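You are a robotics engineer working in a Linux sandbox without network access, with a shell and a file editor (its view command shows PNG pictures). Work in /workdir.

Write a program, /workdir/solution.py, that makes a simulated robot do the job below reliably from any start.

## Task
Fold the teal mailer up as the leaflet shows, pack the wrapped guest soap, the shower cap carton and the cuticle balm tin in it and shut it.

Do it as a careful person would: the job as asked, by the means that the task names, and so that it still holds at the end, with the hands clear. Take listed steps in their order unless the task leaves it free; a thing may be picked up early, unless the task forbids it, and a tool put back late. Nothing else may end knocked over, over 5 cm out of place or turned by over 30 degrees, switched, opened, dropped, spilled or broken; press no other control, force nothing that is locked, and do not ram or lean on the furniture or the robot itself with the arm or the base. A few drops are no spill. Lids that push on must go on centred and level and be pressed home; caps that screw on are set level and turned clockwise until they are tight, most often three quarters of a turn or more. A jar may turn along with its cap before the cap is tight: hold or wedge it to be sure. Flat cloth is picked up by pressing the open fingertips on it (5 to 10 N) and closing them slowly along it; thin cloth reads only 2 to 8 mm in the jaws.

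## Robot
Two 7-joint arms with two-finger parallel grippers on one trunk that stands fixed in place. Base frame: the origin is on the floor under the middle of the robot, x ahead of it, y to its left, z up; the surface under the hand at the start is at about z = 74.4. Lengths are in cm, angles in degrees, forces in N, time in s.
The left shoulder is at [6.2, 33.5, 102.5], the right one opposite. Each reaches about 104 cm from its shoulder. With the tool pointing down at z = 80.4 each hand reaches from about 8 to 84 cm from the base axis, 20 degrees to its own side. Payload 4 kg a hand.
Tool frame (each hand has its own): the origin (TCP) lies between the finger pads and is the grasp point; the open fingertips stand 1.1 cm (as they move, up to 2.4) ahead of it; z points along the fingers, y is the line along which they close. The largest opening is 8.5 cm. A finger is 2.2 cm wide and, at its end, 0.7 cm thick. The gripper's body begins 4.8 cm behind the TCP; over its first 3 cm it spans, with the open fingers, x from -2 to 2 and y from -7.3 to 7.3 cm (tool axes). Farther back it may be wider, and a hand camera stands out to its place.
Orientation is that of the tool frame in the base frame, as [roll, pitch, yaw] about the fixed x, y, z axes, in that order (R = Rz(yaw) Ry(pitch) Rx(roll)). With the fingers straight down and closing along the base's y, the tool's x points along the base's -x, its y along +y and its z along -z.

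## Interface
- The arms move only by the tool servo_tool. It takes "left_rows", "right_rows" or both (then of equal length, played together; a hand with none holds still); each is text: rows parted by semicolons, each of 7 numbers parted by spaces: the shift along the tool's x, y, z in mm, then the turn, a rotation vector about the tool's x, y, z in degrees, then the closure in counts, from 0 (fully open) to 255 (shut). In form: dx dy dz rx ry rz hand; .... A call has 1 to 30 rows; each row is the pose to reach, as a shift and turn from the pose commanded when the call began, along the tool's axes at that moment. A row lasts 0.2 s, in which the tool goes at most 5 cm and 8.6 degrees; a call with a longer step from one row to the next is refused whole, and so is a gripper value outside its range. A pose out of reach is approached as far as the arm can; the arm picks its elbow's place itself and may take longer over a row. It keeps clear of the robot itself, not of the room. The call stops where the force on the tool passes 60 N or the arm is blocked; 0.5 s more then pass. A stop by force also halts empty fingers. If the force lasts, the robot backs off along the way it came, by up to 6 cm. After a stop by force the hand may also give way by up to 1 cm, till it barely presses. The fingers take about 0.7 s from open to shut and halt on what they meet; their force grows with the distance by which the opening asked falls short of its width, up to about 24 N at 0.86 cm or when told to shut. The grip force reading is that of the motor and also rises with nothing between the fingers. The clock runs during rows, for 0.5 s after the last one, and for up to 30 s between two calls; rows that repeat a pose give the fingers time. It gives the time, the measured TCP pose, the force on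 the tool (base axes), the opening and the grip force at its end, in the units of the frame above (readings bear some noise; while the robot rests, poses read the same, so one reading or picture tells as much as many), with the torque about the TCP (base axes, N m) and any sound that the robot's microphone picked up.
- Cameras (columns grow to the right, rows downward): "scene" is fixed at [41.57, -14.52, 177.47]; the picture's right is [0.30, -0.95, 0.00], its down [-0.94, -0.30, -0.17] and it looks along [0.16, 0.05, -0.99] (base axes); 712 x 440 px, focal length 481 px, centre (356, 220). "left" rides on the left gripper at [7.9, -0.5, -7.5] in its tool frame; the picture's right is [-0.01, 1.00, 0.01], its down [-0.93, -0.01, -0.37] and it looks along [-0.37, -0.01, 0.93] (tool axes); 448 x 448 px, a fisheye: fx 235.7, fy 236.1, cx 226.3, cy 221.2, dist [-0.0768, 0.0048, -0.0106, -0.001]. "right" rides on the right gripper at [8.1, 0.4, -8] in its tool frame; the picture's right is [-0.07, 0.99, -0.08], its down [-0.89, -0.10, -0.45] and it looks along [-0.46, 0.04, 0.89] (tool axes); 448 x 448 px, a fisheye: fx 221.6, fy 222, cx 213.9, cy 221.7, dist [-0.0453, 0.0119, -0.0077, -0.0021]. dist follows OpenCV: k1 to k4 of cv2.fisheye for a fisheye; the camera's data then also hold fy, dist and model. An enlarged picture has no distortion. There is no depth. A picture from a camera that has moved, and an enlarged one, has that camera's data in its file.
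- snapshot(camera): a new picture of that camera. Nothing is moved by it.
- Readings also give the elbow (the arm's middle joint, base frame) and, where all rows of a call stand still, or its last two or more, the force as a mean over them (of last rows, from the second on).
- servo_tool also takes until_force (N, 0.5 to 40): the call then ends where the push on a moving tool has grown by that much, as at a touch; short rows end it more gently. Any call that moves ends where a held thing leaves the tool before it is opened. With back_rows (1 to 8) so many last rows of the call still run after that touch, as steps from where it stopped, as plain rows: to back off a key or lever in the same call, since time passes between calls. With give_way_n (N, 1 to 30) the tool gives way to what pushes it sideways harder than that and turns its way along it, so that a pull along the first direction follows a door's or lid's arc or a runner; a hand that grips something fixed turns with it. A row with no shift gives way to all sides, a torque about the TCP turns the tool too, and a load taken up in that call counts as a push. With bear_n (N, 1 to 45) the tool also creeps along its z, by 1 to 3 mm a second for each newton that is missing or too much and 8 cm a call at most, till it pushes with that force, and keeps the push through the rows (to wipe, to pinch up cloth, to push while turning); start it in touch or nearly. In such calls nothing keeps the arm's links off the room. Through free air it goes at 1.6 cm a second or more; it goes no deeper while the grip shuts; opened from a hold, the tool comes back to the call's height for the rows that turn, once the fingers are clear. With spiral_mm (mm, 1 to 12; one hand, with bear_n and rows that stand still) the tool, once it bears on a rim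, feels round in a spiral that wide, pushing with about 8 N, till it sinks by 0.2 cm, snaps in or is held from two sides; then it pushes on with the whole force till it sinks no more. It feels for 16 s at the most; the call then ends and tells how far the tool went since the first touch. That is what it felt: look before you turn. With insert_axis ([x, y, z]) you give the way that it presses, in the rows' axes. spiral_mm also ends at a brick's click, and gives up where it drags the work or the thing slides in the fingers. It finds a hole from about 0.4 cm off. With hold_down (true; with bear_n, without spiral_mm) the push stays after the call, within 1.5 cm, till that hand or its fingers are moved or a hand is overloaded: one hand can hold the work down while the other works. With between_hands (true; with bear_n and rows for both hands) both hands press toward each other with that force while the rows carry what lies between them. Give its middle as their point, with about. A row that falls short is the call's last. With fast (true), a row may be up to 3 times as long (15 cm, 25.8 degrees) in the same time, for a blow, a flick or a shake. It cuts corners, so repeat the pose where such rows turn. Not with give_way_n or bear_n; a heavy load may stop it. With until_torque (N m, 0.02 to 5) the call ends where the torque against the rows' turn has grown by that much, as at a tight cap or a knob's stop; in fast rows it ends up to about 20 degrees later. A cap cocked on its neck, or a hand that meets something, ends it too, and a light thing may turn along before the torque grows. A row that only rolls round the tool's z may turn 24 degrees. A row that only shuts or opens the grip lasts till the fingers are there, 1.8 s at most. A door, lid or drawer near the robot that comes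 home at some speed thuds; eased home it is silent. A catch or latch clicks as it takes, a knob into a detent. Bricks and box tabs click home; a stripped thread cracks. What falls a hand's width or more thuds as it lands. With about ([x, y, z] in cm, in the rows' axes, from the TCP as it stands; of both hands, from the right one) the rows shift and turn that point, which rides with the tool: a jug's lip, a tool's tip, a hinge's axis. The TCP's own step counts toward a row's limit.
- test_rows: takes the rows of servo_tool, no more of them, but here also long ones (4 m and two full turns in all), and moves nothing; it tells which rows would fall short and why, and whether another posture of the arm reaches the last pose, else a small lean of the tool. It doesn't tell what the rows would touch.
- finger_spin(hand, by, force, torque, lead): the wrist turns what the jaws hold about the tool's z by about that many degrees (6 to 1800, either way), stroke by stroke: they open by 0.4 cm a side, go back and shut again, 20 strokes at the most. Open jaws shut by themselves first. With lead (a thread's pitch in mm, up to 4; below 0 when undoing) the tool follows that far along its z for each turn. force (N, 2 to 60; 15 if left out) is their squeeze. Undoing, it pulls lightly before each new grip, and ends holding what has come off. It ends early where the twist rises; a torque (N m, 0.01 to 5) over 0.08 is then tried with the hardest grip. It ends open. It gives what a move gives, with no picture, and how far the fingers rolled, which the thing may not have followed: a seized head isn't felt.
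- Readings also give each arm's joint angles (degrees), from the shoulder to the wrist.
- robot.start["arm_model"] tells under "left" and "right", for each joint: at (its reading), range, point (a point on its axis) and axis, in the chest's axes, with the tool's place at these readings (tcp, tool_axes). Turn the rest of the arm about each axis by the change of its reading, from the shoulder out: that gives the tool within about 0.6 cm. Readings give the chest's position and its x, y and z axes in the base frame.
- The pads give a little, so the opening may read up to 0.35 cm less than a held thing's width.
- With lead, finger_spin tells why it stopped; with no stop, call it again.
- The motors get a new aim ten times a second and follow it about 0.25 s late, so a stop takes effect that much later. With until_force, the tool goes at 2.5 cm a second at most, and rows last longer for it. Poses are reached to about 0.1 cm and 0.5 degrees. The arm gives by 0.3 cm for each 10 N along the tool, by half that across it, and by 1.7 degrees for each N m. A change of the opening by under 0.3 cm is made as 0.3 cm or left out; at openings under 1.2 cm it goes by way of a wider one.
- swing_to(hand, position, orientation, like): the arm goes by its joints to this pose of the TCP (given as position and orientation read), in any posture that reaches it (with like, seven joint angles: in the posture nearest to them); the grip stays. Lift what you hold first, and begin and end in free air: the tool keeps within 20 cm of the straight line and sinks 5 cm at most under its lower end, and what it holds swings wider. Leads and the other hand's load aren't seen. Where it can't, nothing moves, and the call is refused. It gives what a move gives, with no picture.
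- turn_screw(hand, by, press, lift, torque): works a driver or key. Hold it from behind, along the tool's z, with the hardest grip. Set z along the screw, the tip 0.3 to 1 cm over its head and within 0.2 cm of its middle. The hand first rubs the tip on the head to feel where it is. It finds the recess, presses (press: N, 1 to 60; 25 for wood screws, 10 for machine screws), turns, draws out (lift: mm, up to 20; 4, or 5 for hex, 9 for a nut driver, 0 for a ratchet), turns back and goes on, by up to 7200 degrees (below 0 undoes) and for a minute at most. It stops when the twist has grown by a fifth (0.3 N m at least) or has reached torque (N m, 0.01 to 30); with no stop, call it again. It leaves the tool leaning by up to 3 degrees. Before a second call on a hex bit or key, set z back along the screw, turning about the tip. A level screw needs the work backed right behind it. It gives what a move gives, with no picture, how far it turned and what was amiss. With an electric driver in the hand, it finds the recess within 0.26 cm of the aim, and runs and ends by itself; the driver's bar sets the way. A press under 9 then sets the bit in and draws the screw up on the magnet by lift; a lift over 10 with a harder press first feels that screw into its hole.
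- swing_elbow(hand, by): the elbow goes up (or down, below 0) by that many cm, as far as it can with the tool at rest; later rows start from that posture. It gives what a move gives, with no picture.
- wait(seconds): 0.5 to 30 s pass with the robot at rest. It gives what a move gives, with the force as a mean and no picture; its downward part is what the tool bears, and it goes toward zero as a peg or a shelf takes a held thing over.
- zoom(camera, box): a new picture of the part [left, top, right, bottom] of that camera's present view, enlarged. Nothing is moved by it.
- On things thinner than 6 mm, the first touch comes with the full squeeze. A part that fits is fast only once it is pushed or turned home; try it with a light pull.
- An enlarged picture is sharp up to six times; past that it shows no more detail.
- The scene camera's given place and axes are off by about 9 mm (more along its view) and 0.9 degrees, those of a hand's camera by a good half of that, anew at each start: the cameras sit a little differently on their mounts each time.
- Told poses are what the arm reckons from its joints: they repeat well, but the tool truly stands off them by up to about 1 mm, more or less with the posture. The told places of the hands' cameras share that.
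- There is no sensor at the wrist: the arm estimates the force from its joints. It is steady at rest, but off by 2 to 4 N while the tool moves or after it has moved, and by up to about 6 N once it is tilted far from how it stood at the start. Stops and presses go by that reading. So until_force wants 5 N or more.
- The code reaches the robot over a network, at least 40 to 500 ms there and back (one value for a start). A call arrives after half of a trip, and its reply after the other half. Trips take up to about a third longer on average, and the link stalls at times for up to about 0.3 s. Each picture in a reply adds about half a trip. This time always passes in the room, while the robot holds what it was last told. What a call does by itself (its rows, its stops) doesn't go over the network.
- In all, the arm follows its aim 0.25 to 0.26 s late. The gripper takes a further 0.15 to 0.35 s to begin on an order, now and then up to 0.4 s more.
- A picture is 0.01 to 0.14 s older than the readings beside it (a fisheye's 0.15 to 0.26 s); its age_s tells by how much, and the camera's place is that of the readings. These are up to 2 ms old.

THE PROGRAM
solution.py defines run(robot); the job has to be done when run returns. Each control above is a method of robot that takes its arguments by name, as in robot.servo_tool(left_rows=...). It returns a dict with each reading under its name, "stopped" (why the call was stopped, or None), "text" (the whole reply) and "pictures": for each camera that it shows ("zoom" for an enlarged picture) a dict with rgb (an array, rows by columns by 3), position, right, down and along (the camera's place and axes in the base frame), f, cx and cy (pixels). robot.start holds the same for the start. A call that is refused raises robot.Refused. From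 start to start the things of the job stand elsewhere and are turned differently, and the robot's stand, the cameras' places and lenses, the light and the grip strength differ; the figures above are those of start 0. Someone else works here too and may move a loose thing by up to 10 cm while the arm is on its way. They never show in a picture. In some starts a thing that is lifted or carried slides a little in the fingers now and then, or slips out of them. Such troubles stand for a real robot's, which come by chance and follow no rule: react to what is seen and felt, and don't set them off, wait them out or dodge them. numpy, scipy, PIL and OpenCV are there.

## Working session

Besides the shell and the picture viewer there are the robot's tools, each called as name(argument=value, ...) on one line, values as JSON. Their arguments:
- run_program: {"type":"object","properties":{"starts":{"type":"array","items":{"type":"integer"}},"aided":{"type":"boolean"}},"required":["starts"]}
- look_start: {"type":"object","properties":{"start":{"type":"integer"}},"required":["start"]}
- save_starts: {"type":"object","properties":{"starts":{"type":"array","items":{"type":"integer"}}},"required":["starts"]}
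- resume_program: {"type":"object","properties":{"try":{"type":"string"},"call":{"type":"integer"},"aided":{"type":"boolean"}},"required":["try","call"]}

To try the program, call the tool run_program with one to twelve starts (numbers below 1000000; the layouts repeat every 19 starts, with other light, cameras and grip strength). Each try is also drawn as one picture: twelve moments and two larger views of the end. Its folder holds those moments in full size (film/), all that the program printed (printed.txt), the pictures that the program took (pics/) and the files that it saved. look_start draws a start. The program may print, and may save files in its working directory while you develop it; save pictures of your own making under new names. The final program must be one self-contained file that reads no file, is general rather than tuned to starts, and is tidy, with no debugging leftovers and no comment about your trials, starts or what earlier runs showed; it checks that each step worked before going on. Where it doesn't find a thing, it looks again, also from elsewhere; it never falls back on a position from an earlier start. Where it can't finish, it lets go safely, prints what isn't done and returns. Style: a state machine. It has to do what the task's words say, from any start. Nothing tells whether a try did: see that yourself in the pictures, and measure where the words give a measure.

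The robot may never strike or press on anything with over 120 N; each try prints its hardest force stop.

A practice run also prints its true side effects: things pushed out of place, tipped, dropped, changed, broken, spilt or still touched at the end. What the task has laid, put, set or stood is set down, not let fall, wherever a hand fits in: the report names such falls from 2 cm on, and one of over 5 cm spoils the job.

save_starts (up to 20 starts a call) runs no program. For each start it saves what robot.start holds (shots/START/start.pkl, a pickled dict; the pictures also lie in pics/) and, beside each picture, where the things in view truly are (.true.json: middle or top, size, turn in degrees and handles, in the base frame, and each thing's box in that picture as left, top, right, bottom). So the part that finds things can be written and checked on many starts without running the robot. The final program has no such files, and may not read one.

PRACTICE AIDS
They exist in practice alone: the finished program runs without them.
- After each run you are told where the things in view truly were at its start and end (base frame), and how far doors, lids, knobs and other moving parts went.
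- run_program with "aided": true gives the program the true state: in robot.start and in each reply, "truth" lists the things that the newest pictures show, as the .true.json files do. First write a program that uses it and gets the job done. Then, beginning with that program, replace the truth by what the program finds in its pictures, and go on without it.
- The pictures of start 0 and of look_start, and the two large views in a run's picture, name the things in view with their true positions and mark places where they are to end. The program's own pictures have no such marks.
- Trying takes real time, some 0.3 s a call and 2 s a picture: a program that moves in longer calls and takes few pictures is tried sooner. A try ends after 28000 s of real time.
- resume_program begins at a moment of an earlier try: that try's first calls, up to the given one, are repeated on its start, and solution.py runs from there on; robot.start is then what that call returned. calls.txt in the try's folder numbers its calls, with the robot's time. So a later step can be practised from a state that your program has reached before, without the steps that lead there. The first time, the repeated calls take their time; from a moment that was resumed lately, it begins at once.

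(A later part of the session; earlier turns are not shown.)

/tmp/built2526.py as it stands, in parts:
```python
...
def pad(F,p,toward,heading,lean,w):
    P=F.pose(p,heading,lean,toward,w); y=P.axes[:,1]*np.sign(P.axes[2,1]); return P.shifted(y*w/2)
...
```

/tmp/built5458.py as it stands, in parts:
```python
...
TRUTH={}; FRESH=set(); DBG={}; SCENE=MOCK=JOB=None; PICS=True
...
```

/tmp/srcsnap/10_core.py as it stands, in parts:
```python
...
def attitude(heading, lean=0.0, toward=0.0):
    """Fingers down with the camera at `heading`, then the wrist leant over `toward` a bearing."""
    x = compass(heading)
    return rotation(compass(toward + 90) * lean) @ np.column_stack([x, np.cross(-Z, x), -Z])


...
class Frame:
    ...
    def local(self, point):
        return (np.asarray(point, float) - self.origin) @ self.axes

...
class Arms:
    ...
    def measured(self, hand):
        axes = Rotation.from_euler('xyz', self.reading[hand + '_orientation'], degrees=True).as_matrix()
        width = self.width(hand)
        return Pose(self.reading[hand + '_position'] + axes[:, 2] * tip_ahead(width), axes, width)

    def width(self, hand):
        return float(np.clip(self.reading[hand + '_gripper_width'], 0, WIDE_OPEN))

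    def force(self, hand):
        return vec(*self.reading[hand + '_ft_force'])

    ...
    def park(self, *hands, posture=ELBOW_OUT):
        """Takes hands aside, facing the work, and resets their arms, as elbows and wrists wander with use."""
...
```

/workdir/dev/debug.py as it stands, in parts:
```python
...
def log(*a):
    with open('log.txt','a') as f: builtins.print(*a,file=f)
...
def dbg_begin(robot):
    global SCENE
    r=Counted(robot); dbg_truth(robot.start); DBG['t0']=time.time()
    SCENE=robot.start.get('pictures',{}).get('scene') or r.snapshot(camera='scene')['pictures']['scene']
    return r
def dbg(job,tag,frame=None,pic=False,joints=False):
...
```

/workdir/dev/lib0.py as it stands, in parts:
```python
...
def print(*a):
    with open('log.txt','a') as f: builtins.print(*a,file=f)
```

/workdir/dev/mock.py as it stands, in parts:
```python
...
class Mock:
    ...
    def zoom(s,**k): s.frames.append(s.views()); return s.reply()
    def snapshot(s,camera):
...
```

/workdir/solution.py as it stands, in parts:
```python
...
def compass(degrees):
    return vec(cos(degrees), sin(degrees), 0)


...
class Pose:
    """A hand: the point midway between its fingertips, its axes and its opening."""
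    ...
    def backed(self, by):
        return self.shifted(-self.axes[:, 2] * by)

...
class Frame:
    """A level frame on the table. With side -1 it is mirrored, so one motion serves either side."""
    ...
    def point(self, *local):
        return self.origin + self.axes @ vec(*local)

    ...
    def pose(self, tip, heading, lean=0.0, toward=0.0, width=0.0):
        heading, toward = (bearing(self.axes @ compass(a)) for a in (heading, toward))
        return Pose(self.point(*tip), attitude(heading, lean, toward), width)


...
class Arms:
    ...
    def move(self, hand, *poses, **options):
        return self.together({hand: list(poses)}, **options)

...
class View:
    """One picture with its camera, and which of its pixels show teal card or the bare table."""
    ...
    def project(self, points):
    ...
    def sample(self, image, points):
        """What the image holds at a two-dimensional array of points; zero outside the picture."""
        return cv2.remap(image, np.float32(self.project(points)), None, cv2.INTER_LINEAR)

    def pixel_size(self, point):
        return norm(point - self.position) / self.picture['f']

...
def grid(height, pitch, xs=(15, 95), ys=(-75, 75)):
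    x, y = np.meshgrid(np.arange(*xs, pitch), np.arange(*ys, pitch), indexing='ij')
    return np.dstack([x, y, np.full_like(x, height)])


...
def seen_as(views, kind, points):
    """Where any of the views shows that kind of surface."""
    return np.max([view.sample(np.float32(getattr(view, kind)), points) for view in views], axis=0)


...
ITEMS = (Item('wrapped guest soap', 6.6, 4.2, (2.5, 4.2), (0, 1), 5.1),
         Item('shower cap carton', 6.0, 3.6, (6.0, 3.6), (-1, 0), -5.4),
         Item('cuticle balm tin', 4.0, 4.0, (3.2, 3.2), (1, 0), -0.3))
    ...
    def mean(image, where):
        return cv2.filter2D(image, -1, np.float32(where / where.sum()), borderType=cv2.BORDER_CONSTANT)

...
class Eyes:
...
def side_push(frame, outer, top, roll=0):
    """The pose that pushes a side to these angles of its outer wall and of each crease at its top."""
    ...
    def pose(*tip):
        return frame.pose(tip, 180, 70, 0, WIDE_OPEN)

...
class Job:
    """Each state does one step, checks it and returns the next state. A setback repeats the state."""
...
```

View /workdir/dev/ortho.png

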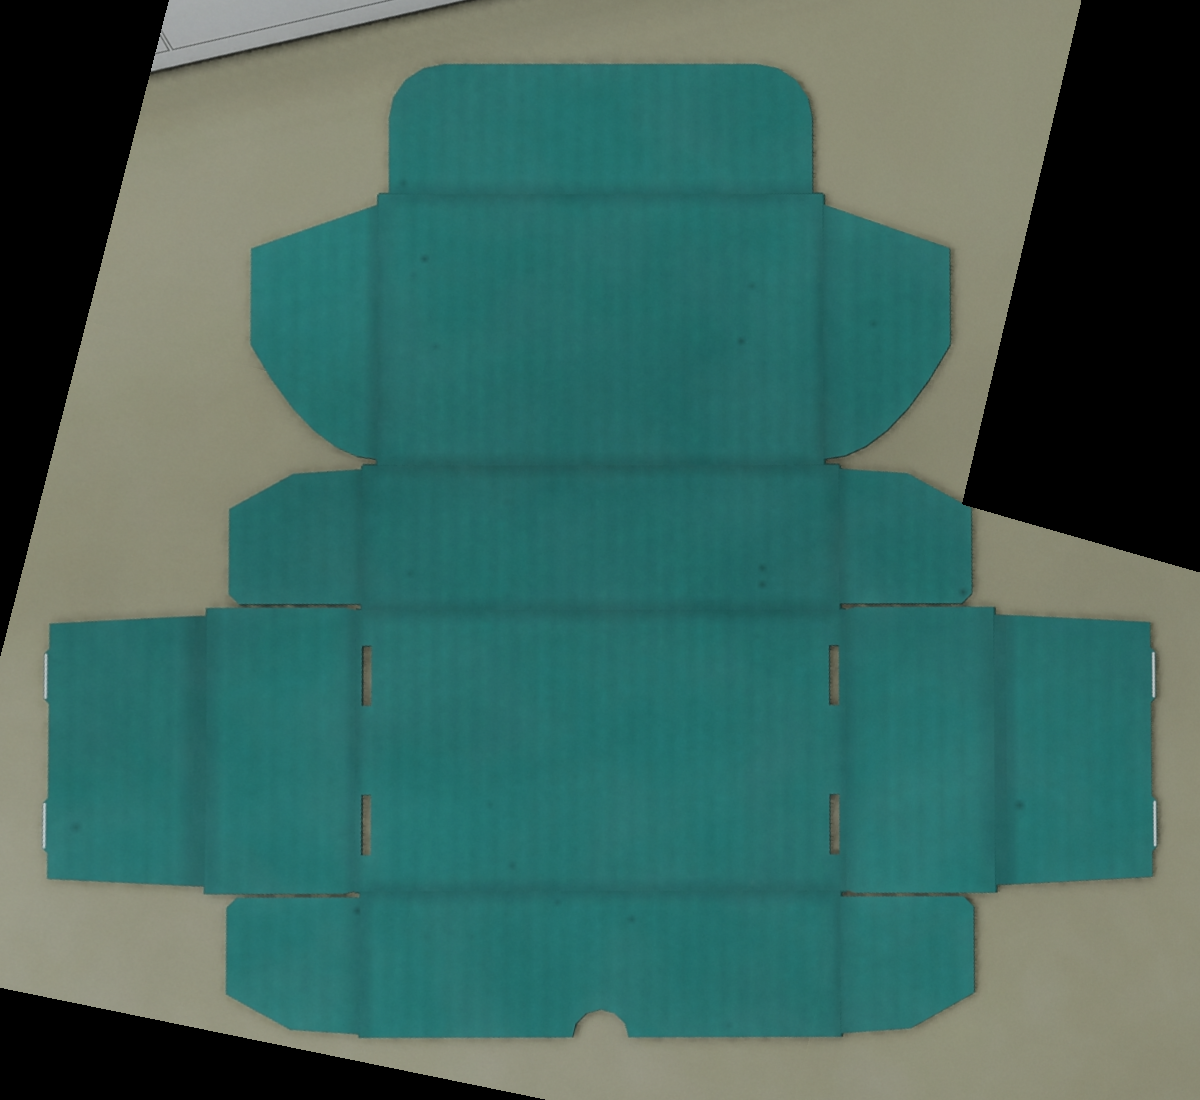

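```bash
cd /workdir; cat >> dev/debug.py <<'EOF'
def restore(robot,blob,aims=True):
    global JOB
    robot=dbg_begin(robot); j=JOB=Job(robot); d=pickle.loads(blob); fr=lambda f:f and Frame(*f)
    j.eyes.height,j.eyes.mounts,j.arms.empty,j.arms.preload=(d.pop(k) for k in('height','mounts','empty','preload')); aim=d.pop('aim')
    if aims: j.arms.aim={h:Pose(*p) for h,p in aim.items()}
    d.update(box=fr(d['box']),table=fr(d['table']),packed=[i for i in ITEMS if i.name in d['packed']]); st=d.pop('state'); vars(j).update(d); j.survey=getattr(j,st)
    return j
def handzoom(j,cam,p,r):
    v=View(cam,j.robot.snapshot(camera=cam)['pictures'][cam],j.eyes.height); x,y=v.project(p); k=r/v.pixel_size(p)
    try: j.robot.zoom(camera=cam,box=[int(max(0,x-k)),int(max(0,y-k)),int(min(447 if cam!='scene' else 711,x+k)),int(min(439,y+k))])
    except Exception as e: log('zoom',e)
EOF
cat > dev/R <<'EOF'
#!/usr/bin/env python3
"""R run call exp.py : build with the saved job state of that run embedded as BLOB"""
import sys,glob,pickle,os
os.system('/workdir/dev/B '+sys.argv[3]); S=pickle.load(open(glob.glob('/workdir/runs/%s*/states.pkl'%sys.argv[1])[0],'rb'))
open('/workdir/solution.py','a').write('\nBLOB=%r\n'%S[int(sys.argv[2])])
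EOF
chmod +x dev/R; cat > dev/r1.py <<'EOF'
def run(robot):
    j=restore(robot,BLOB,False); A=j.arms; F=j.box; h='right'; A.aim[h]=side_push(F,90,0)
    A.move(h,*[side_push(F,90,top) for top in range(5,81,5)],step=.4); dbg(j,'rolled')
    P=lambda u,z,w:F.pose((u,0,z),90,26,-90,w)
    A.move(h,P(8.8,2.6,2.2),P(8.8,1.2,2.4),step=.5); dbg(j,'down')
    A.move(h,P(9.1,1.2,1.4),step=.5); dbg(j,'near')
    A.move(h,*[P(9.35,1.2,0)]*5,step=.5); dbg(j,'squeezed'); handzoom(j,'left',F.point(9,0,2),7)
    A.move(h,*[P(9.35,1.2,3)]*4); dbg(j,'opened'); handzoom(j,'left',F.point(9,0,2),7)
    A.move(h,A.aim[h].backed(8)); dbg(j,'backed'); handzoom(j,'left',F.point(9,0,2),7)
    for u,z in ((11,9),(22,6)): A.move(h,Pose(F.point(u,-3,z),side_push(F,90,0).axes,3)); dbg(j,'unwound')
EOF
dev/R 037_start17 190 r1.py; sed -n '200,204p' runs/037_start17/calls.txt | cut -c1-150
```

```text
200 339.6 s servo_tool
201 345.0 s servo_tool
202 351.7 s servo_tool
203 354.5 s servo_tool
204 360.5 s servo_tool
```

resume_program(try="037_start17", call=201, aided=true)

```text
start 17: the program ran to its end; ended at 365 s after 15 calls; force stops 0; side effects: guest box left front ear is still touched; guest box left dust is still touched; picture: runs/038_start17/film.png
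truly, at the start (base frame, cm): teal mailer middle [51.9, 2.8, 74.9], turned -97.0 degrees; wrapped guest soap middle [64.2, -23.4, 75.7], turned -145.0 degrees; teal mailer inside top [52.3, 2.8, 75.0], turned -97.0 degrees; shower cap carton middle [40.5, -25.9, 75.7], turned -27.0 degrees; cuticle balm tin middle [47.4, 33.3, 75.6], turned -134.0 degrees; teal mailer right inner wall middle [49.7, -15.8, 74.9], turned to 0.0 degrees (shut 90.0, open 0.0); teal mailer right wall top middle [50.1, -12.7, 74.9], turned to 0.0 degrees (shut 90.0, open 0.0); teal mailer right outer wall middle [50.4, -9.6, 74.9], turned to -0.0 degrees (shut 90.0, open 0.0); teal mailer left front ear middle [45.1, 15.5, 74.9], turned to -0.0 degrees (shut 90.0, open 0.0); teal mailer right back ear middle [58.8, -9.9, 74.9], turned to 0.0 degrees (shut 90.0, open 0.0); teal mailer right front ear middle [42.3, -7.9, 74.9], turned to -0.0 degrees (shut 90.0, open 0.0); teal mailer left outer wall middle [53.4, 15.2, 74.9], turned to -0.0 degrees (shut 90.0, open 0.0); teal mailer left wall top middle [53.8, 18.3, 74.9], turned to 0.0 degrees (shut 90.0, open 0.0); teal mailer front wall middle [43.5, 3.8, 74.9], turned to 0.0 degrees (shut 90.0, open 0.0); teal mailer left inner wall middle [54.2, 21.4, 74.9], turned to 0.0 degrees (shut 90.0, open 0.0); teal mailer right lid wing middle [67.6, -10.1, 74.9], turned to 0.0 degrees (shut 90.0, open 0.0)
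truly, at the end (base frame, cm): teal mailer middle [50.7, 0.0, 74.9], turned -92.0 degrees; wrapped guest soap middle [66.3, -34.7, 75.7], turned -144.0 degrees; teal mailer inside top [51.1, -0.1, 75.0], turned -92.0 degrees; shower cap carton middle [57.2, -42.0, 75.7], turned -27.0 degrees; teal mailer left back ear middle [54.2, 9.3, 77.8], turned to 88.5 degrees (shut 90.0, open 0.0); teal mailer left front ear middle [47.9, 9.8, 77.6], turned to 81.3 degrees (shut 90.0, open 0.0); teal mailer left lid wing middle [56.9, 10.7, 86.4], turned to 3.4 degrees (shut 90.0, open 0.0); teal mailer left outer wall middle [51.1, 12.4, 75.1], turned to 4.2 degrees (shut 90.0, open 0.0); teal mailer left wall top middle [51.2, 15.6, 75.4], turned to 0.3 degrees (shut 90.0, open 0.0); teal mailer back wall middle [56.4, -0.2, 77.8], turned to 87.3 degrees (shut 90.0, open 0.0); teal mailer left inner wall middle [51.3, 18.6, 75.6], turned to 0.1 degrees (shut 90.0, open 0.0); teal mailer lid middle [56.7, -0.2, 86.2], turned to 1.1 degrees (shut 90.0, open 0.0); teal mailer front wall middle [45.1, 0.1, 77.8], turned to 91.3 degrees (shut 90.0, open 0.0); teal mailer right wall top middle [50.4, -9.4, 80.8], turned to 77.2 degrees (shut 90.0, open 0.0); teal mailer right front ear middle [47.3, -9.3, 77.6], turned to 89.5 degrees (shut 90.0, open 0.0); teal mailer right outer wall middle [50.4, -9.6, 77.8], turned to 89.6 degrees (shut 90.0, open 0.0)
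truly, parts that move: teal mailer right inner wall turns from 90 (shut) to 0 (open) degrees: 0 at the start, 0 to 106.3 on the way, 102.4 at the end; teal mailer right wall top turns from 90 (shut) to 0 (open) degrees: 0 at the start, 0 to 100.3 on the way, 77.2 at the end; teal mailer right outer wall turns from 90 (shut) to 0 (open) degrees: -0 at the start, -0.4 to 89.8 on the way, 89.6 at the end; teal mailer left front ear turns from 90 (shut) to 0 (open) degrees: -0 at the start, -0 to 171.4 on the way, 81.3 at the end; teal mailer right back ear turns from 90 (shut) to 0 (open) degrees: 0 at the start, -2.1 to 172 on the way, 89.5 at the end; teal mailer right front ear turns from 90 (shut) to 0 (open) degrees: -0 at the start, -0 to 171.8 on the way, 89.5 at the end; teal mailer left outer wall turns from 90 (shut) to 0 (open) degrees: -0 at the start, -0.6 to 19.8 on the way, 4.2 at the end; teal mailer left wall top turns from 90 (shut) to 0 (open) degrees: 0 at the start, -0.1 to 0.3 on the way, 0.3 at the end
```

```bash
cd /workdir; cat > dev/G <<'EOF'
#!/bin/bash
sed -E 's/ (lbe|lfe|rbe|rfe|llw|rlw|l)=-?[0-9]+//g' | cut -c1-230
EOF
chmod +x dev/G; dev/L | dev/G
```

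```text
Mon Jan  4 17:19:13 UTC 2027
rolled #2 t=352 |l[-8.1 1.9 6.1] F[ 2 -1 6] w8.50 |r[ 9. -0.6 3.2] F[-1 -1 0] w1.88 |M[-0.1 -0.3 0.2] -2 0 low=4 riw=62 row=89 rwt=100
down #3 t=354 |l[-8.1 1.9 6.1] F[ 2 -1 6] w8.50 |r[ 8.8 -0.1 1.3] F[-1 -1 2] w2.38 |M[-0.1 -0.4 0.2] -2 0 fw=91 low=4 riw=64 row=89 rwt=100
near #4 t=355 |l[-8.1 1.9 6.1] F[ 3 -1 6] w8.50 |r[ 9.1 -0.2 1.3] F[-1 -2 4] w1.68 |M[ 0.2 -0.4 0.2] -2 0 fw=91 low=5 riw=84 row=89 rwt=85
squeezed #5 t=356 |l[-8.1 1.9 6.1] F[ 2 -1 6] w8.50 |r[ 9.5 -0.1 1.3] F[ 0 -3 4] w0.63 |M[ 0.1 -0.4 0.2] -2 0 bw=88 low=4 riw=106 row=90 rwt=74
opened #8 t=359 |l[-8.1 1.9 6.1] F[ 2 -1 6] w8.50 |r[ 9.5 -0.1 1.1] F[ 0 -2 -2] w3.04 |M[ 0.1 -0.4 0.2] -2 0 bw=88 low=4 riw=104 row=90 rwt=76
backed #11 t=361 |l[-8.1 1.9 6.1] F[2 0 6] w8.50 |r[ 9.5 -3.7 8.3] F[ 1 -2 -1] w3.04 |M[ 0.1 -0.4 0.2] -2 0 low=4 riw=103 row=90 rwt=76
unwound #14 t=363 |l[-8.1 1.9 6.1] F[ 1 -1 6] w8.50 |r[11.1 -3.2 9. ] F[-2 -1 -2] w3.04 |M[ 0.1 -0.4 0.2] -2 0 low=4 riw=102 row=90 rwt=77
unwound #15 t=365 |l[-8.1 1.9 6.1] F[ 2 -1 6] w8.50 |r[22.1 -3.1 5.9] F[-2 0 -2] w3.04 |M[ 0.1 -0.4 0.2] -2 0 bw=87 fw=91 low=4 rwt=77
```

```bash
cd /workdir; dev/P zoom
```

```text
['/workdir/runs/038_start17/pics/246_zoom.png', '/workdir/runs/038_start17/pics/249_zoom.png', '/workdir/runs/038_start17/pics/252_zoom.png']
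```

View /workdir/dev/v.png

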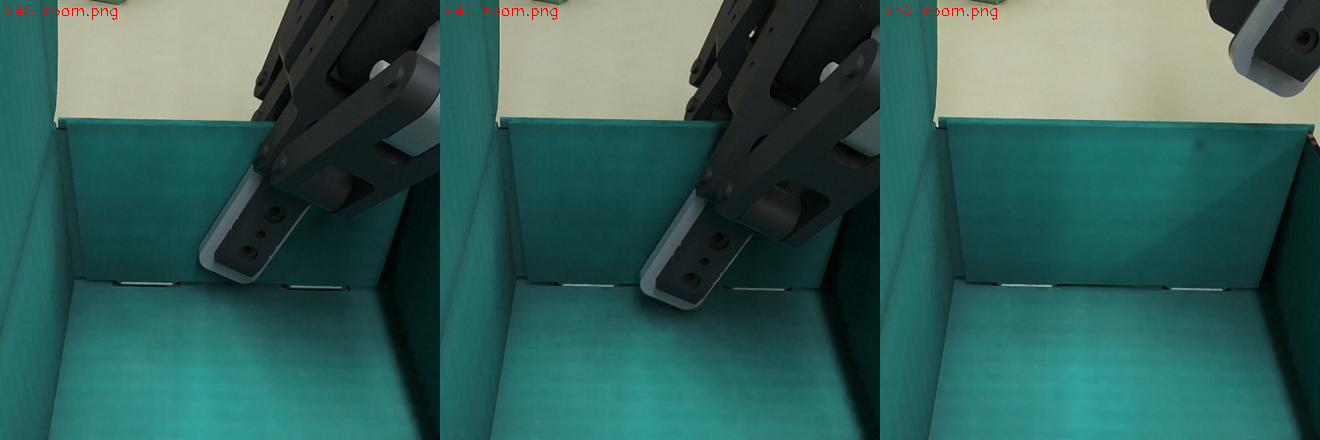

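```bash
cd /workdir; cat > dev/r1.py <<'EOF'
def run(robot):
    j=restore(robot,BLOB,False); A=j.arms; F=j.box; h='right'; A.aim[h]=side_push(F,90,0)
    def d(t): log(t,'w%.2f g%.1f'%(A.width(h),A.reading[h+'_grip_force']),F.local(A.measured(h).tip),A.force(h)@F.axes,[TRUTH['right '+n]['now'] for n in('outer wall','wall top','inner wall')],TRUTH['shower cap carton']['centre'][2])
    A.move(h,*[side_push(F,90,top) for top in range(5,81,5)],step=.4); d('rolled')
    P=lambda u,z,w:F.pose((u,0,z),90,26,-90,w)
    A.move(h,P(8.8,2.4,2.2),P(9.1,2.2,1.4),*[P(9.33,2.2,.667)]*5,step=.5); d('closed')
    for z in (1.8,1.4,1.0): A.move(h,P(9.33,z,.667),step=.15); d('stroke')
    A.move(h,*[P(9.33,1.2,3)]*4); d('opened'); handzoom(j,'left',F.point(9,0,2),7)
    for w in (.733,.7,.667,.633,.6,.567,.5):
        A.move(h,*[P(9.33,2,1.5)]*3,*[P(9.33,2,w)]*5); d('ask %.2f'%w)
        A.move(h,P(9.33,1.2,w),step=.2); d('   stroke')
        A.move(h,*[P(9.33,1.2,1.5)]*3)
    A.move(h,*[P(9.33,1.2,3)]*3,P(9.33,1.2,3).backed(8),*[Pose(F.point(u,-3,z),side_push(F,90,0).axes,3) for u,z in ((11,9),(22,6))]); d('unwound')
    A.park(h); t=TRUTH['shower cap carton']; G=lambda w,z=0:Pose((*t['centre'][:2],j.eyes.height+.45+z),attitude(t['yaw']),w)
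    A.move(h,G(6,5),G(6))
    for w in (3.67,3.6,3.53,3.47,3.4,3.3,3.2,3.0):
        A.move(h,*[G(4.6)]*3,*[G(w)]*5); d('carton %.2f'%w)
        A.move(h,G(w,1),step=.5); d('   lifted'); A.move(h,G(w),step=.5)
    A.move(h,*[G(5)]*3,G(5,6))
EOF
dev/R 037_start17 190 r1.py
```

```text
(no output)
```

resume_program(try="037_start17", call=201, aided=true)

```text
start 17: the program ran to its end; ended at 457 s after 61 calls; force stops 0; side effects: none; picture: runs/039_start17/film.png
truly, at the start (base frame, cm): teal mailer middle [51.9, 2.8, 74.9], turned -97.0 degrees; wrapped guest soap middle [64.2, -23.4, 75.7], turned -145.0 degrees; teal mailer inside top [52.3, 2.8, 75.0], turned -97.0 degrees; shower cap carton middle [40.5, -25.9, 75.7], turned -27.0 degrees; cuticle balm tin middle [47.4, 33.3, 75.6], turned -134.0 degrees; teal mailer right inner wall middle [49.7, -15.8, 74.9], turned to 0.0 degrees (shut 90.0, open 0.0); teal mailer right wall top middle [50.1, -12.7, 74.9], turned to 0.0 degrees (shut 90.0, open 0.0); teal mailer right outer wall middle [50.4, -9.6, 74.9], turned to -0.0 degrees (shut 90.0, open 0.0); teal mailer left front ear middle [45.1, 15.5, 74.9], turned to -0.0 degrees (shut 90.0, open 0.0); teal mailer right back ear middle [58.8, -9.9, 74.9], turned to 0.0 degrees (shut 90.0, open 0.0); teal mailer right front ear middle [42.3, -7.9, 74.9], turned to -0.0 degrees (shut 90.0, open 0.0); teal mailer left outer wall middle [53.4, 15.2, 74.9], turned to -0.0 degrees (shut 90.0, open 0.0); teal mailer left wall top middle [53.8, 18.3, 74.9], turned to 0.0 degrees (shut 90.0, open 0.0); teal mailer front wall middle [43.5, 3.8, 74.9], turned to 0.0 degrees (shut 90.0, open 0.0); teal mailer left inner wall middle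 [54.2, 21.4, 74.9], turned to 0.0 degrees (shut 90.0, open 0.0); teal mailer right lid wing middle [67.6, -10.1, 74.9], turned to 0.0 degrees (shut 90.0, open 0.0)
truly, at the end (base frame, cm): teal mailer middle [49.8, 0.0, 74.9], turned -91.0 degrees; wrapped guest soap middle [66.3, -34.7, 75.7], turned -144.0 degrees; teal mailer inside top [50.2, 0.0, 75.0], turned -91.0 degrees; shower cap carton middle [57.1, -42.0, 75.7], turned -27.0 degrees; teal mailer left back ear middle [53.4, 9.4, 77.9], turned to 88.5 degrees (shut 90.0, open 0.0); teal mailer left lid wing middle [56.7, 10.9, 86.3], turned to 0.3 degrees (shut 90.0, open 0.0); teal mailer left front ear middle [46.4, 9.9, 77.9], turned to 79.7 degrees (shut 90.0, open 0.0); teal mailer left outer wall middle [49.9, 12.5, 75.2], turned to 4.4 degrees (shut 90.0, open 0.0); teal mailer left wall top middle [50.0, 15.6, 75.4], turned to 0.3 degrees (shut 90.0, open 0.0); teal mailer back wall middle [55.7, -0.1, 77.8], turned to 83.5 degrees (shut 90.0, open 0.0); teal mailer lid middle [56.6, -0.1, 86.2], turned to 0.6 degrees (shut 90.0, open 0.0); teal mailer left inner wall middle [50.0, 18.7, 75.7], turned to 0.1 degrees (shut 90.0, open 0.0); teal mailer front wall middle [43.8, 0.1, 77.8], turned to 83.4 degrees (shut 90.0, open 0.0); teal mailer tuck flap middle [57.4, -0.1, 94.2], turned to 0.1 degrees (shut 90.0, open 0.0); teal mailer right inner wall middle [49.6, -9.1, 78.0], turned to 97.5 degrees (shut 90.0, open 0.0); teal mailer right wall top middle [49.6, -9.3, 80.8], turned to 81.8 degrees (shut 90.0, open 0.0)
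truly, parts that move: teal mailer right inner wall turns from 90 (shut) to 0 (open) degrees: 0 at the start, 0 to 104.9 on the way, 97.5 at the end; teal mailer right wall top turns from 90 (shut) to 0 (open) degrees: 0 at the start, 0 to 99.9 on the way, 81.8 at the end; teal mailer right outer wall turns from 90 (shut) to 0 (open) degrees: -0 at the start, -0 to 90.4 on the way, 89.5 at the end; teal mailer left front ear turns from 90 (shut) to 0 (open) degrees: -0 at the start, -0 to 86.9 on the way, 79.7 at the end; teal mailer right back ear turns from 90 (shut) to 0 (open) degrees: 0 at the start, 0 to 90.1 on the way, 89.4 at the end; teal mailer right front ear turns from 90 (shut) to 0 (open) degrees: -0 at the start, -0 to 90 on the way, 89.5 at the end; teal mailer left outer wall turns from 90 (shut) to 0 (open) degrees: -0 at the start, -0 to 4.5 on the way, 4.4 at the end; teal mailer left wall top turns from 90 (shut) to 0 (open) degrees: 0 at the start, 0 to 0.3 on the way, 0.3 at the end
```

```bash
cd /workdir; dev/L | dev/G
```

```text
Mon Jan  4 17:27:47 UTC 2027
rolled w1.88 g0.7 [ 9.  -0.6  3.2] [-1.1 -1.4 -0.9] [89.3, 99.9, 62.3] 75.7
closed w0.76 g3.0 [ 9.5 -0.1  2.3] [ 1.4 -1.7  2.6] [89.7, 74.1, 104.8] 75.7
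stroke w0.76 g3.5 [ 9.5 -0.1  2. ] [ 0.8 -0.7  4. ] [89.7, 74.1, 104.9] 75.7
  ! stopped in row 3 (right hand): the held thing left the tool; the commanded pose is now the measured one
stroke w0.69 g1.9 [9.4 0.  1.4] [ 3.1 -2.  -0.4] [90.4, 78.7, 101.2] 75.7
stroke w0.69 g1.5 [9.5 0.1 1.1] [ 3.3 -1.6  1.6] [90.4, 81.6, 98.3] 75.7
opened w2.97 g0.2 [9.3 0.  1.2] [ 0.2 -1.6 -1.3] [89.6, 81.8, 97.4] 75.7
ask 0.73 w0.82 g1.7 [9.4 0.1 2. ] [ 2.4 -1.9  0.4] [90.4, 81.8, 97.4] 75.7
   stroke w0.82 g1.4 [9.4 0.1 1.2] [ 3.8 -1.8  0.4] [90.4, 82.0, 97.3] 75.7
ask 0.70 w0.76 g1.7 [9.4 0.  2.1] [ 2.9 -1.7 -0.6] [90.4, 82.2, 97.3] 75.7
   stroke w0.76 g1.8 [9.4 0.1 1.4] [ 3.3 -1.   2.4] [90.4, 84.7, 94.9] 75.7
ask 0.67 w0.76 g1.8 [9.4 0.  2. ] [ 2.6 -2.4 -2.2] [90.4, 84.8, 94.7] 75.7
   stroke w0.76 g1.6 [9.4 0.1 1.3] [ 3.2 -1.6  0.6] [90.4, 86.9, 92.7] 75.7
  ! stopped in row 8 (right hand): the held thing left the tool; the commanded pose is now the measured one
ask 0.63 w0.73 g0.8 [9.3 0.1 2. ] [ 1.1 -2.5 -1.8] [89.8, 85.5, 93.9] 75.7
   stroke w0.73 g0.9 [9.4 0.  1.2] [ 2.1 -2.9 -0.7] [89.6, 84.4, 95.0] 75.7
ask 0.60 w0.69 g1.0 [9.3 0.  2. ] [ 1.7 -2.5 -2. ] [89.5, 84.1, 95.8] 75.7
   stroke w0.63 g1.0 [ 9.3 -0.   1.1] [ 1.9 -2.  -1.3] [89.7, 82.4, 98.0] 75.7
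ask 0.57 w0.69 g3.4 [9.4 0.  1.9] [ 1.2 -2.  -1.2] [89.6, 82.1, 98.3] 75.7
   stroke w0.63 g3.4 [9.3 0.1 1.5] [ 2.5 -2.   4. ] [89.8, 82.4, 98.0] 75.7
ask 0.50 w0.63 g4.5 [9.3 0.  2. ] [ 1.2 -2.1  0. ] [89.6, 81.9, 98.5] 75.7
   stroke w0.63 g4.7 [9.3 0.1 1.5] [ 2.4 -2.9  4.8] [89.7, 82.6, 97.8] 75.7
unwound w3.00 g0.0 [22.1 -3.   6. ] [-3.1  1.  -3.2] [89.5, 81.8, 97.5] 75.7
carton 3.67 w3.73 g0.0 [42.1  6.5  0.5] [-0.3 -0.8 -1. ] [89.5, 81.8, 97.5] 75.7
   lifted w3.73 g0.0 [42.1  6.4  1.5] [-0.9 -0.9 -1.2] [89.5, 81.8, 97.5] 75.7
carton 3.60 w3.56 g0.0 [42.1  6.5  0.5] [-1.  -1.1 -0.7] [89.5, 81.8, 97.5] 75.7
   lifted w3.56 g0.0 [42.1  6.6  1.5] [-0.9 -1.9 -1.3] [89.5, 81.8, 97.5] 75.7
carton 3.53 w3.56 g0.1 [42.1  6.5  0.5] [-1.4 -1.1 -1.3] [89.5, 81.8, 97.5] 75.7
   lifted w3.56 g0.1 [42.1  6.5  1.5] [-1.4 -1.1 -1.7] [89.5, 81.8, 97.5] 75.7
carton 3.47 w3.46 g0.0 [42.1  6.5  0.5] [-1.4 -0.5 -1. ] [89.5, 81.8, 97.5] 75.7
   lifted w3.46 g0.1 [42.1  6.5  1.5] [-1.2 -1.1 -1. ] [89.5, 81.8, 97.5] 75.7
carton 3.40 w3.43 g1.1 [42.1  6.5  0.5] [-0.5 -0.9 -0.8] [89.5, 81.8, 97.5] 75.7
   lifted w3.43 g1.0 [42.1  6.5  1.6] [-0.6 -1.5 -1.1] [89.5, 81.8, 97.5] 76.7
carton 3.30 w3.43 g2.6 [42.1  6.5  0.5] [ 0.6 -1.9 -0.8] [89.5, 81.8, 97.5] 75.7
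   lifted w3.43 g2.5 [42.1  6.5  1.5] [ 0.  -1.9 -1. ] [89.5, 81.8, 97.5] 76.7
carton 3.20 w3.40 g4.1 [42.1  6.5  0.6] [ 0.3 -1.5  0.3] [89.5, 81.8, 97.5] 75.7
   lifted w3.40 g3.8 [42.1  6.5  1.6] [ 0.5 -1.5 -0.3] [89.5, 81.8, 97.5] 76.7
carton 3.00 w3.40 g9.4 [42.1  6.5  0.6] [-0.6 -1.2 -1.2] [89.5, 81.8, 97.5] 75.7
   lifted w3.40 g9.3 [42.1  6.5  1.6] [-0.8 -1.6 -0.6] [89.5, 81.8, 97.5] 76.7
```

```bash
cd /workdir; sed -n '/== make_room #96/,/== slide_to/p' runs/037_start1/log.txt | cut -c1-100 | sed -n '11,22p'; ls runs/037_start1/pics/*png | sed 's/.*\///' | sed -n '40,62p' | tr '\n' ' '; dev/P left 037_start1/ 13:19
```

```text
  item cuticle [ 52.2 -43.8] 38 score 0.44 err [ 0.  -0.6] -87
aside shower cap carton [70.  21.  73.6]
  item shower  none
  item shower  none
  item shower  none
  item shower  [67.  18.2] 81 score 0.12 err [-0.2  0.6] 0
  item shower  none
  item shower  [67.2 17.6] 81 score 0.17 err [0. 0.] 0
  item shower  none
SETBACK the shower cap carton is not to be found from close by #140 t=206 |l[ -3. -31.3 4.2] F[1 0 0
== make_room #143
fit #147 t=216 r=185 [52.4 -5.9 73.6] 156.3 match 0.96 |M[ 0.1 -0.2 0.2] -0.3
135_left.png 136_right.png 143_left.png 146_left.png 149_left.png 152_left.png 156_left.png 159_left.png 162_left.png 163_zoom.png 169_scene.png 170_left.png 171_right.png 174_left.png 177_left.png 180_left.png 184_left.png 187_left.png 190_left.png 193_left.png 194_zoom.png 200_scene.png 201_left.png []Traceback (most recent call last):
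  File "/workdir/dev/P", line 15, in <module>
    rows=[np.hstack(r) for r in rows]; W=max(r.shape[1] for r in rows)
          ~~~~~~~~~^^^
    return _nx.concatenate(arrs, 1, dtype=dtype, casting=casting)
           ~~~~~~~~~~~~~~~^^^^^^^^^^^^^^^^^^^^^^^^^^^^^^^^^^^^^^^
ValueError: need at least one array to concatenate
```

```bash
cd /workdir; cat > dev/P <<'EOF'
#!/usr/bin/env python3
"""P run pattern [slice] : montage"""
import sys,glob,cv2,re,os,numpy as np
run=sorted(glob.glob('/workdir/runs/'+sys.argv[1]) or glob.glob('/workdir/runs/'+sys.argv[1]+'*'))[-1]
f=[x for x in sorted(glob.glob(run+'/pics/*.png')) if re.search(sys.argv[2],x.split('/')[-1])]
if len(sys.argv)>3: f=eval('f['+sys.argv[3]+']')
a=[cv2.imread(x) for x in f]; H=int(os.environ.get('H',360))
a=[cv2.resize(x,(x.shape[1]*H//x.shape[0],H),interpolation=cv2.INTER_AREA) for x in a]
for x,n in zip(a,f): cv2.putText(x,n.split('/')[-1],(3,15),0,.5,(0,0,255),1)
rows=[[]]
for x in a:
    if sum(y.shape[1] for y in rows[-1])+x.shape[1]>1440: rows.append([])
    rows[-1].append(x)
rows=[np.hstack(r) for r in rows]; W=max(r.shape[1] for r in rows)
cv2.imwrite('/workdir/dev/v.png',np.vstack([np.pad(r,((0,0),(0,W-r.shape[1]),(0,0))) for r in rows]))
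EOF
cat > dev/pv.py <<'EOF'
import sys,json,glob,pickle; sys.path[:0]=['/workdir','/workdir/dev']
from solution import *
def load(run,name,h=74.4):
    f=glob.glob(f'/workdir/runs/{run}/pics/{name}*.png')[0]; p=json.load(open(f[:-4]+'.json'))
    p={k:np.array(v) if isinstance(v,list) else v for k,v in p.items()}; p['rgb']=cv2.imread(f)[...,::-1].copy()
    return View(f.split('_')[-1][:-4],p,h)
EOF
dev/P 037_start1 '^1(43|52|56|59)'; cat runs/037_start1/pics/143_left.json | tr -d ' \n' | cut -c1-500; echo; python - <<'EOF'
import sys; sys.path.insert(0,'/workdir/dev')
from pv import *
np.set_printoptions(precision=2)
for n in '143 146 149 152 156 159 162 169 170'.split():
    v=load('037_start1',n,73.6); F=Frame((67.2,17.6,75.3),81)
    g=lambda a,b:np.median(v.sample(np.float32(v.colour),grid(0,.2,a,b)@F.axes.T+F.origin).reshape(-1,3),0)
    ring=np.array([[F.point(*compass(a)*5) for a in range(0,360,10)]])
    print(n,g((-2.8,2.8),(-1.6,1.6)),g((-3,3),(4,6)),g((-3,3),(-6,-4)),seen_as([v],'table',ring).mean(),seen_as([v],'teal',grid(0,.2,(-3,3),(-1.8,1.8))@F.axes.T+F.origin).mean())
EOF
```

```text
{"position":[66.33,15.7,92.95],"right":[-0.9766,0.1994,0.0801],"down":[0.2131,0.8514,0.4793],"along":[0.0273,0.4853,-0.8739],"f":203.9,"cx":218.6,"cy":225.4,"fy":204.3,"dist":[-0.0312,0.0331,-0.0091,-0.002],"model":"fisheye","age_s":0.203}

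143 [-0.23  0.05 -0.02] [ 0.01 -0.03 -0.05] [ 0.02 -0.14 -0.16] 0.496148 0.0
146 [-0.26  0.02 -0.1 ] [ 0.01 -0.04 -0.06] [ 0.01 -0.1  -0.1 ] 0.22222222 0.0
149 [-0.25  0.03 -0.07] [ 0.01 -0.07 -0.09] [ 0.01 -0.08 -0.09] 0.21739367 0.0
152 [-0.23  0.05 -0.04] [ 0.01 -0.05 -0.07] [ 0.01 -0.09 -0.1 ] 0.5064833 0.0
156 [-0.27  0.01 -0.16] [ 0.01 -0.07 -0.1 ] [ 0.04 -0.17 -0.25] 0.23958333 0.0
159 [-0.22  0.08  0.  ] [ 0.01 -0.01 -0.02] [ 0.01 -0.06 -0.07] 0.9168837 0.0
162 [-0.26  0.02 -0.15] [ 0.01 -0.06 -0.09] [ 0.04 -0.17 -0.26] 0.30514866 0.0
169 [-0.1   0.03 -0.01] [ 0.   -0.03 -0.1 ] [ 0.   -0.01  0.  ] 0.8885905 0.0
170 [-0.23  0.08  0.04] [ 0.   -0.01 -0.02] [ 0.   -0.02 -0.01] 1.0 0.0
```

View /workdir/dev/v.png

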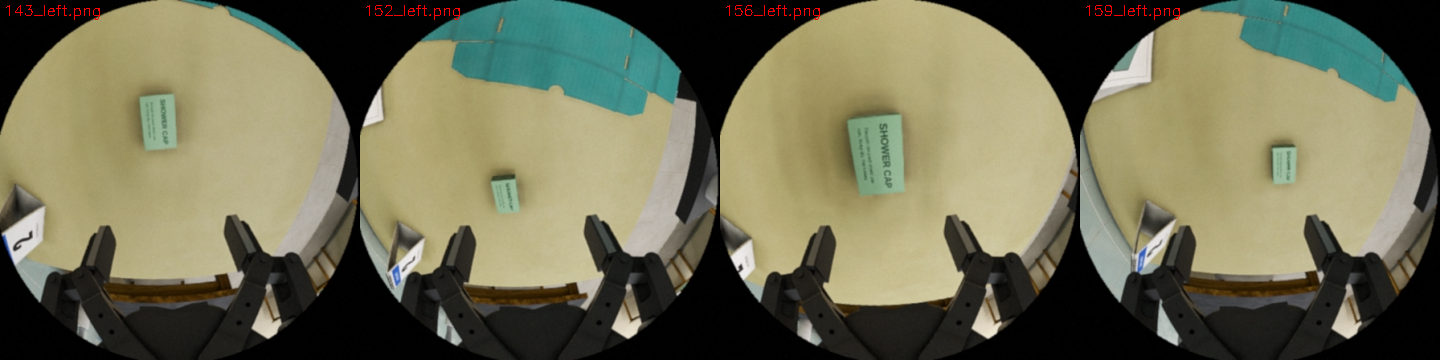

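```bash
cd /workdir; for l in 1 9 0; do echo "# $l"; sed -n '/== pack/,$p' /tmp/ml/$l.txt | grep -E "^(set down|pushed|wings taken|tuck in|pressed|SETB)" | sed -E 's/#[0-9]+ t=[0-9]+ \|l.*\|M/M/; s/ (lbe|lfe|rbe|rfe|liw|riw|low|row|lwt|rwt|fw)=[0-9]+//g' | cut -c1-200 | head -8; done; grep '!' runs/037_start1/log.txt | cut -c1-120 | head -4; grep -h "refused" runs/037*/log.txt | cut -c1-250
```

```text
# 1
set down M[-0. -0. 0.1] -0 0 bw=83 wra[ 2.2 -0.7 1.1] -5  >> r.pad0/wgs:24 r.pad1/wgs:24
pushed M[-0. -0. 0.1] -0 0 bw=83 wra[ 5. -0.7 1.1] -5  >> base/wgs:2 r.pad1/wgs:1
set down M[13.9 -4.4 0.1] 19 0 bw=91 llw=2 l=2 sho[-2.6 -0.7 0.9] 5  >> l.body/llw:2 l.cam/llw:1 l.inlink1/llw:1 l.link1/llw:1 l.link1/low:1 l.link1/lid:0 l.pad0/scc:25 l.pad1/scc:24 lbe/lwt:2 lfe/lwt
pushed M[14. -5.1 0.1] 21 0 bw=89 llw=1 l=3 sho[-2.6 -0.7 0.9] 5  >> l.body/llw:2 l.link1/lid:1 l.stalk/llw:7
set down M[-0. -0. 0.1] -0 0 bw=83 wra[ 5. -0.6 1.1] -6 cut[-0.3 -0.6 1.1] -75  >> r.pad0/cbt:24 r.pad1/cbt:24
wings taken M[0. 0. 0.1] -0 0 bw=83 l=3  >> l.pad0/llw:24 l.pad1/llw:24 r.pad0/rlw:24 r.pad1/rlw:24
tuck in M[0.1 0.9 0.1] 0 0 bw=83 llw=89 l=78 rlw=88 tf=101  >> l.pad0/lwt:5 l.pad1/lwt:5 lbe/lwt:2 lfe/lwt:3 r.pad0/tf:2
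pressed M[0.1 0.9 0.1] 0 0 bw=86 llw=88 l=95 rlw=88 tf=83  >> l.pad0/lwt:5 l.pad1/lwt:5 lfe/lwt:4 r.pad1/lid:1
# 9
set down M[ 0. -0. 0.1] 0 0 bw=83 wra[ 2.2 -0.7 1.1] 5  >> l.pad0/wgs:24 l.pad1/wgs:24
pushed M[ 0. -0. 0.1] 0 0 bw=83 wra[ 5. -0.7 1.1] 5  >> base/wgs:2 l.pad1/wgs:1
set down M[0.1 0.2 0.1] -1 0 bw=83 l=-12 wra[ 5. -0.5 1.1] 4 sho[-2.6 -0.5 1.1] -5  >> r.pad0/scc:24 r.pad1/scc:24
pushed M[0.1 0.2 0.1] -1 0 bw=83 l=-12 wra[ 5. -0.5 1.1] 4 sho[-5.4 -0.4 1.1] -5  >> base/scc:2 r.pad0/scc:1
set down M[-0. 0.1 0.1] 0 0 bw=83 l=-12 wra[ 5.2 -0.6 1.1] 4 sho[-5.5 -0.7 1.1] -4 cut[-0.3 -0.6 1.1] -6  >> r.pad0/cbt:24 r.pad1/cbt:24
wings taken M[ 0. -5.7 0.1] 0 0 bw=86 l=-40 rlw=-1  >> l.pad1/llw:2 r.pad0/rlw:4
SETBACK the fingers missed a wing M[ 0. -5.7 0.1] 0 0 bw=86 l=-40 rlw=-1
wings taken M[-0. 0. 0.1] -0 0 bw=83 l=-34
# 0
set down M[0. 0.1 0.1] 0 0 bw=83 wra[ 2.2 -0.7 1.1] -5  >> r.pad0/wgs:22 r.pad1/wgs:22
pushed M[0. 0.1 0.1] 0 0 bw=83 wra[ 4.9 -0.8 1.1] -5  >> base/wgs:2 r.pad1/wgs:1
set down M[0. 0.1 0.1] -0 0 bw=83 wra[ 4.9 -0.7 1.1] -5 sho[-2.6 -0.5 1.1] -5  >> r.pad0/scc:24 r.pad1/scc:24
pushed M[0. 0.1 0.1] -0 0 bw=83 wra[ 4.9 -0.7 1.1] -5 sho[-5.4 -0.5 1.1] -5  >> r.pad0/scc:0
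set down M[ 9.6 -5.1 0.1] 23 0 bw=88 l=24 tf=-42 sho[ 4.3 -7.1 1.1] 14 cut[-0.4 -0.3 0.8] 80  >> bw/cbt:9 base/scc:2 base/wgs:2 l.body/tf:1 l.cam/llw:1 l.cam/tf:14 l.link1/lid:2 l.module/tf:15 l.pad0/
SETBACK the cuticle balm tin does not show in the box M[ 9.7 -4.7 0.1] 21 0 bw=88 l=13 tf=-24
SETBACK the cuticle balm tin is not to be found from close by M[3.3 3.9 0.1] -30 0 bw=83 llw=-9 l=48 rlw=-12 tf=-80
SETBACK the cuticle balm tin is not to be found from close by M[ 2.7 -0.2 0.1] -2 0 bw=83 llw=-9 l=48 rlw=-12 tf=-101
  ! right hand out of reach, approached as far as the arm can: row 9 (row 9: joint 6, 7 at its end (1 is at the shoulder
  ! stopped in row 15 (right hand): the force on the tool changed by as much as was asked; the commanded pose now lies o
  ! left hand out of reach, approached as far as the arm can: row 8 (row 8: joint 4 at its end (1 is at the shoulder); s
  ! stopped in row 4 (right hand): the held thing left the tool; the commanded pose is now the measured one
```

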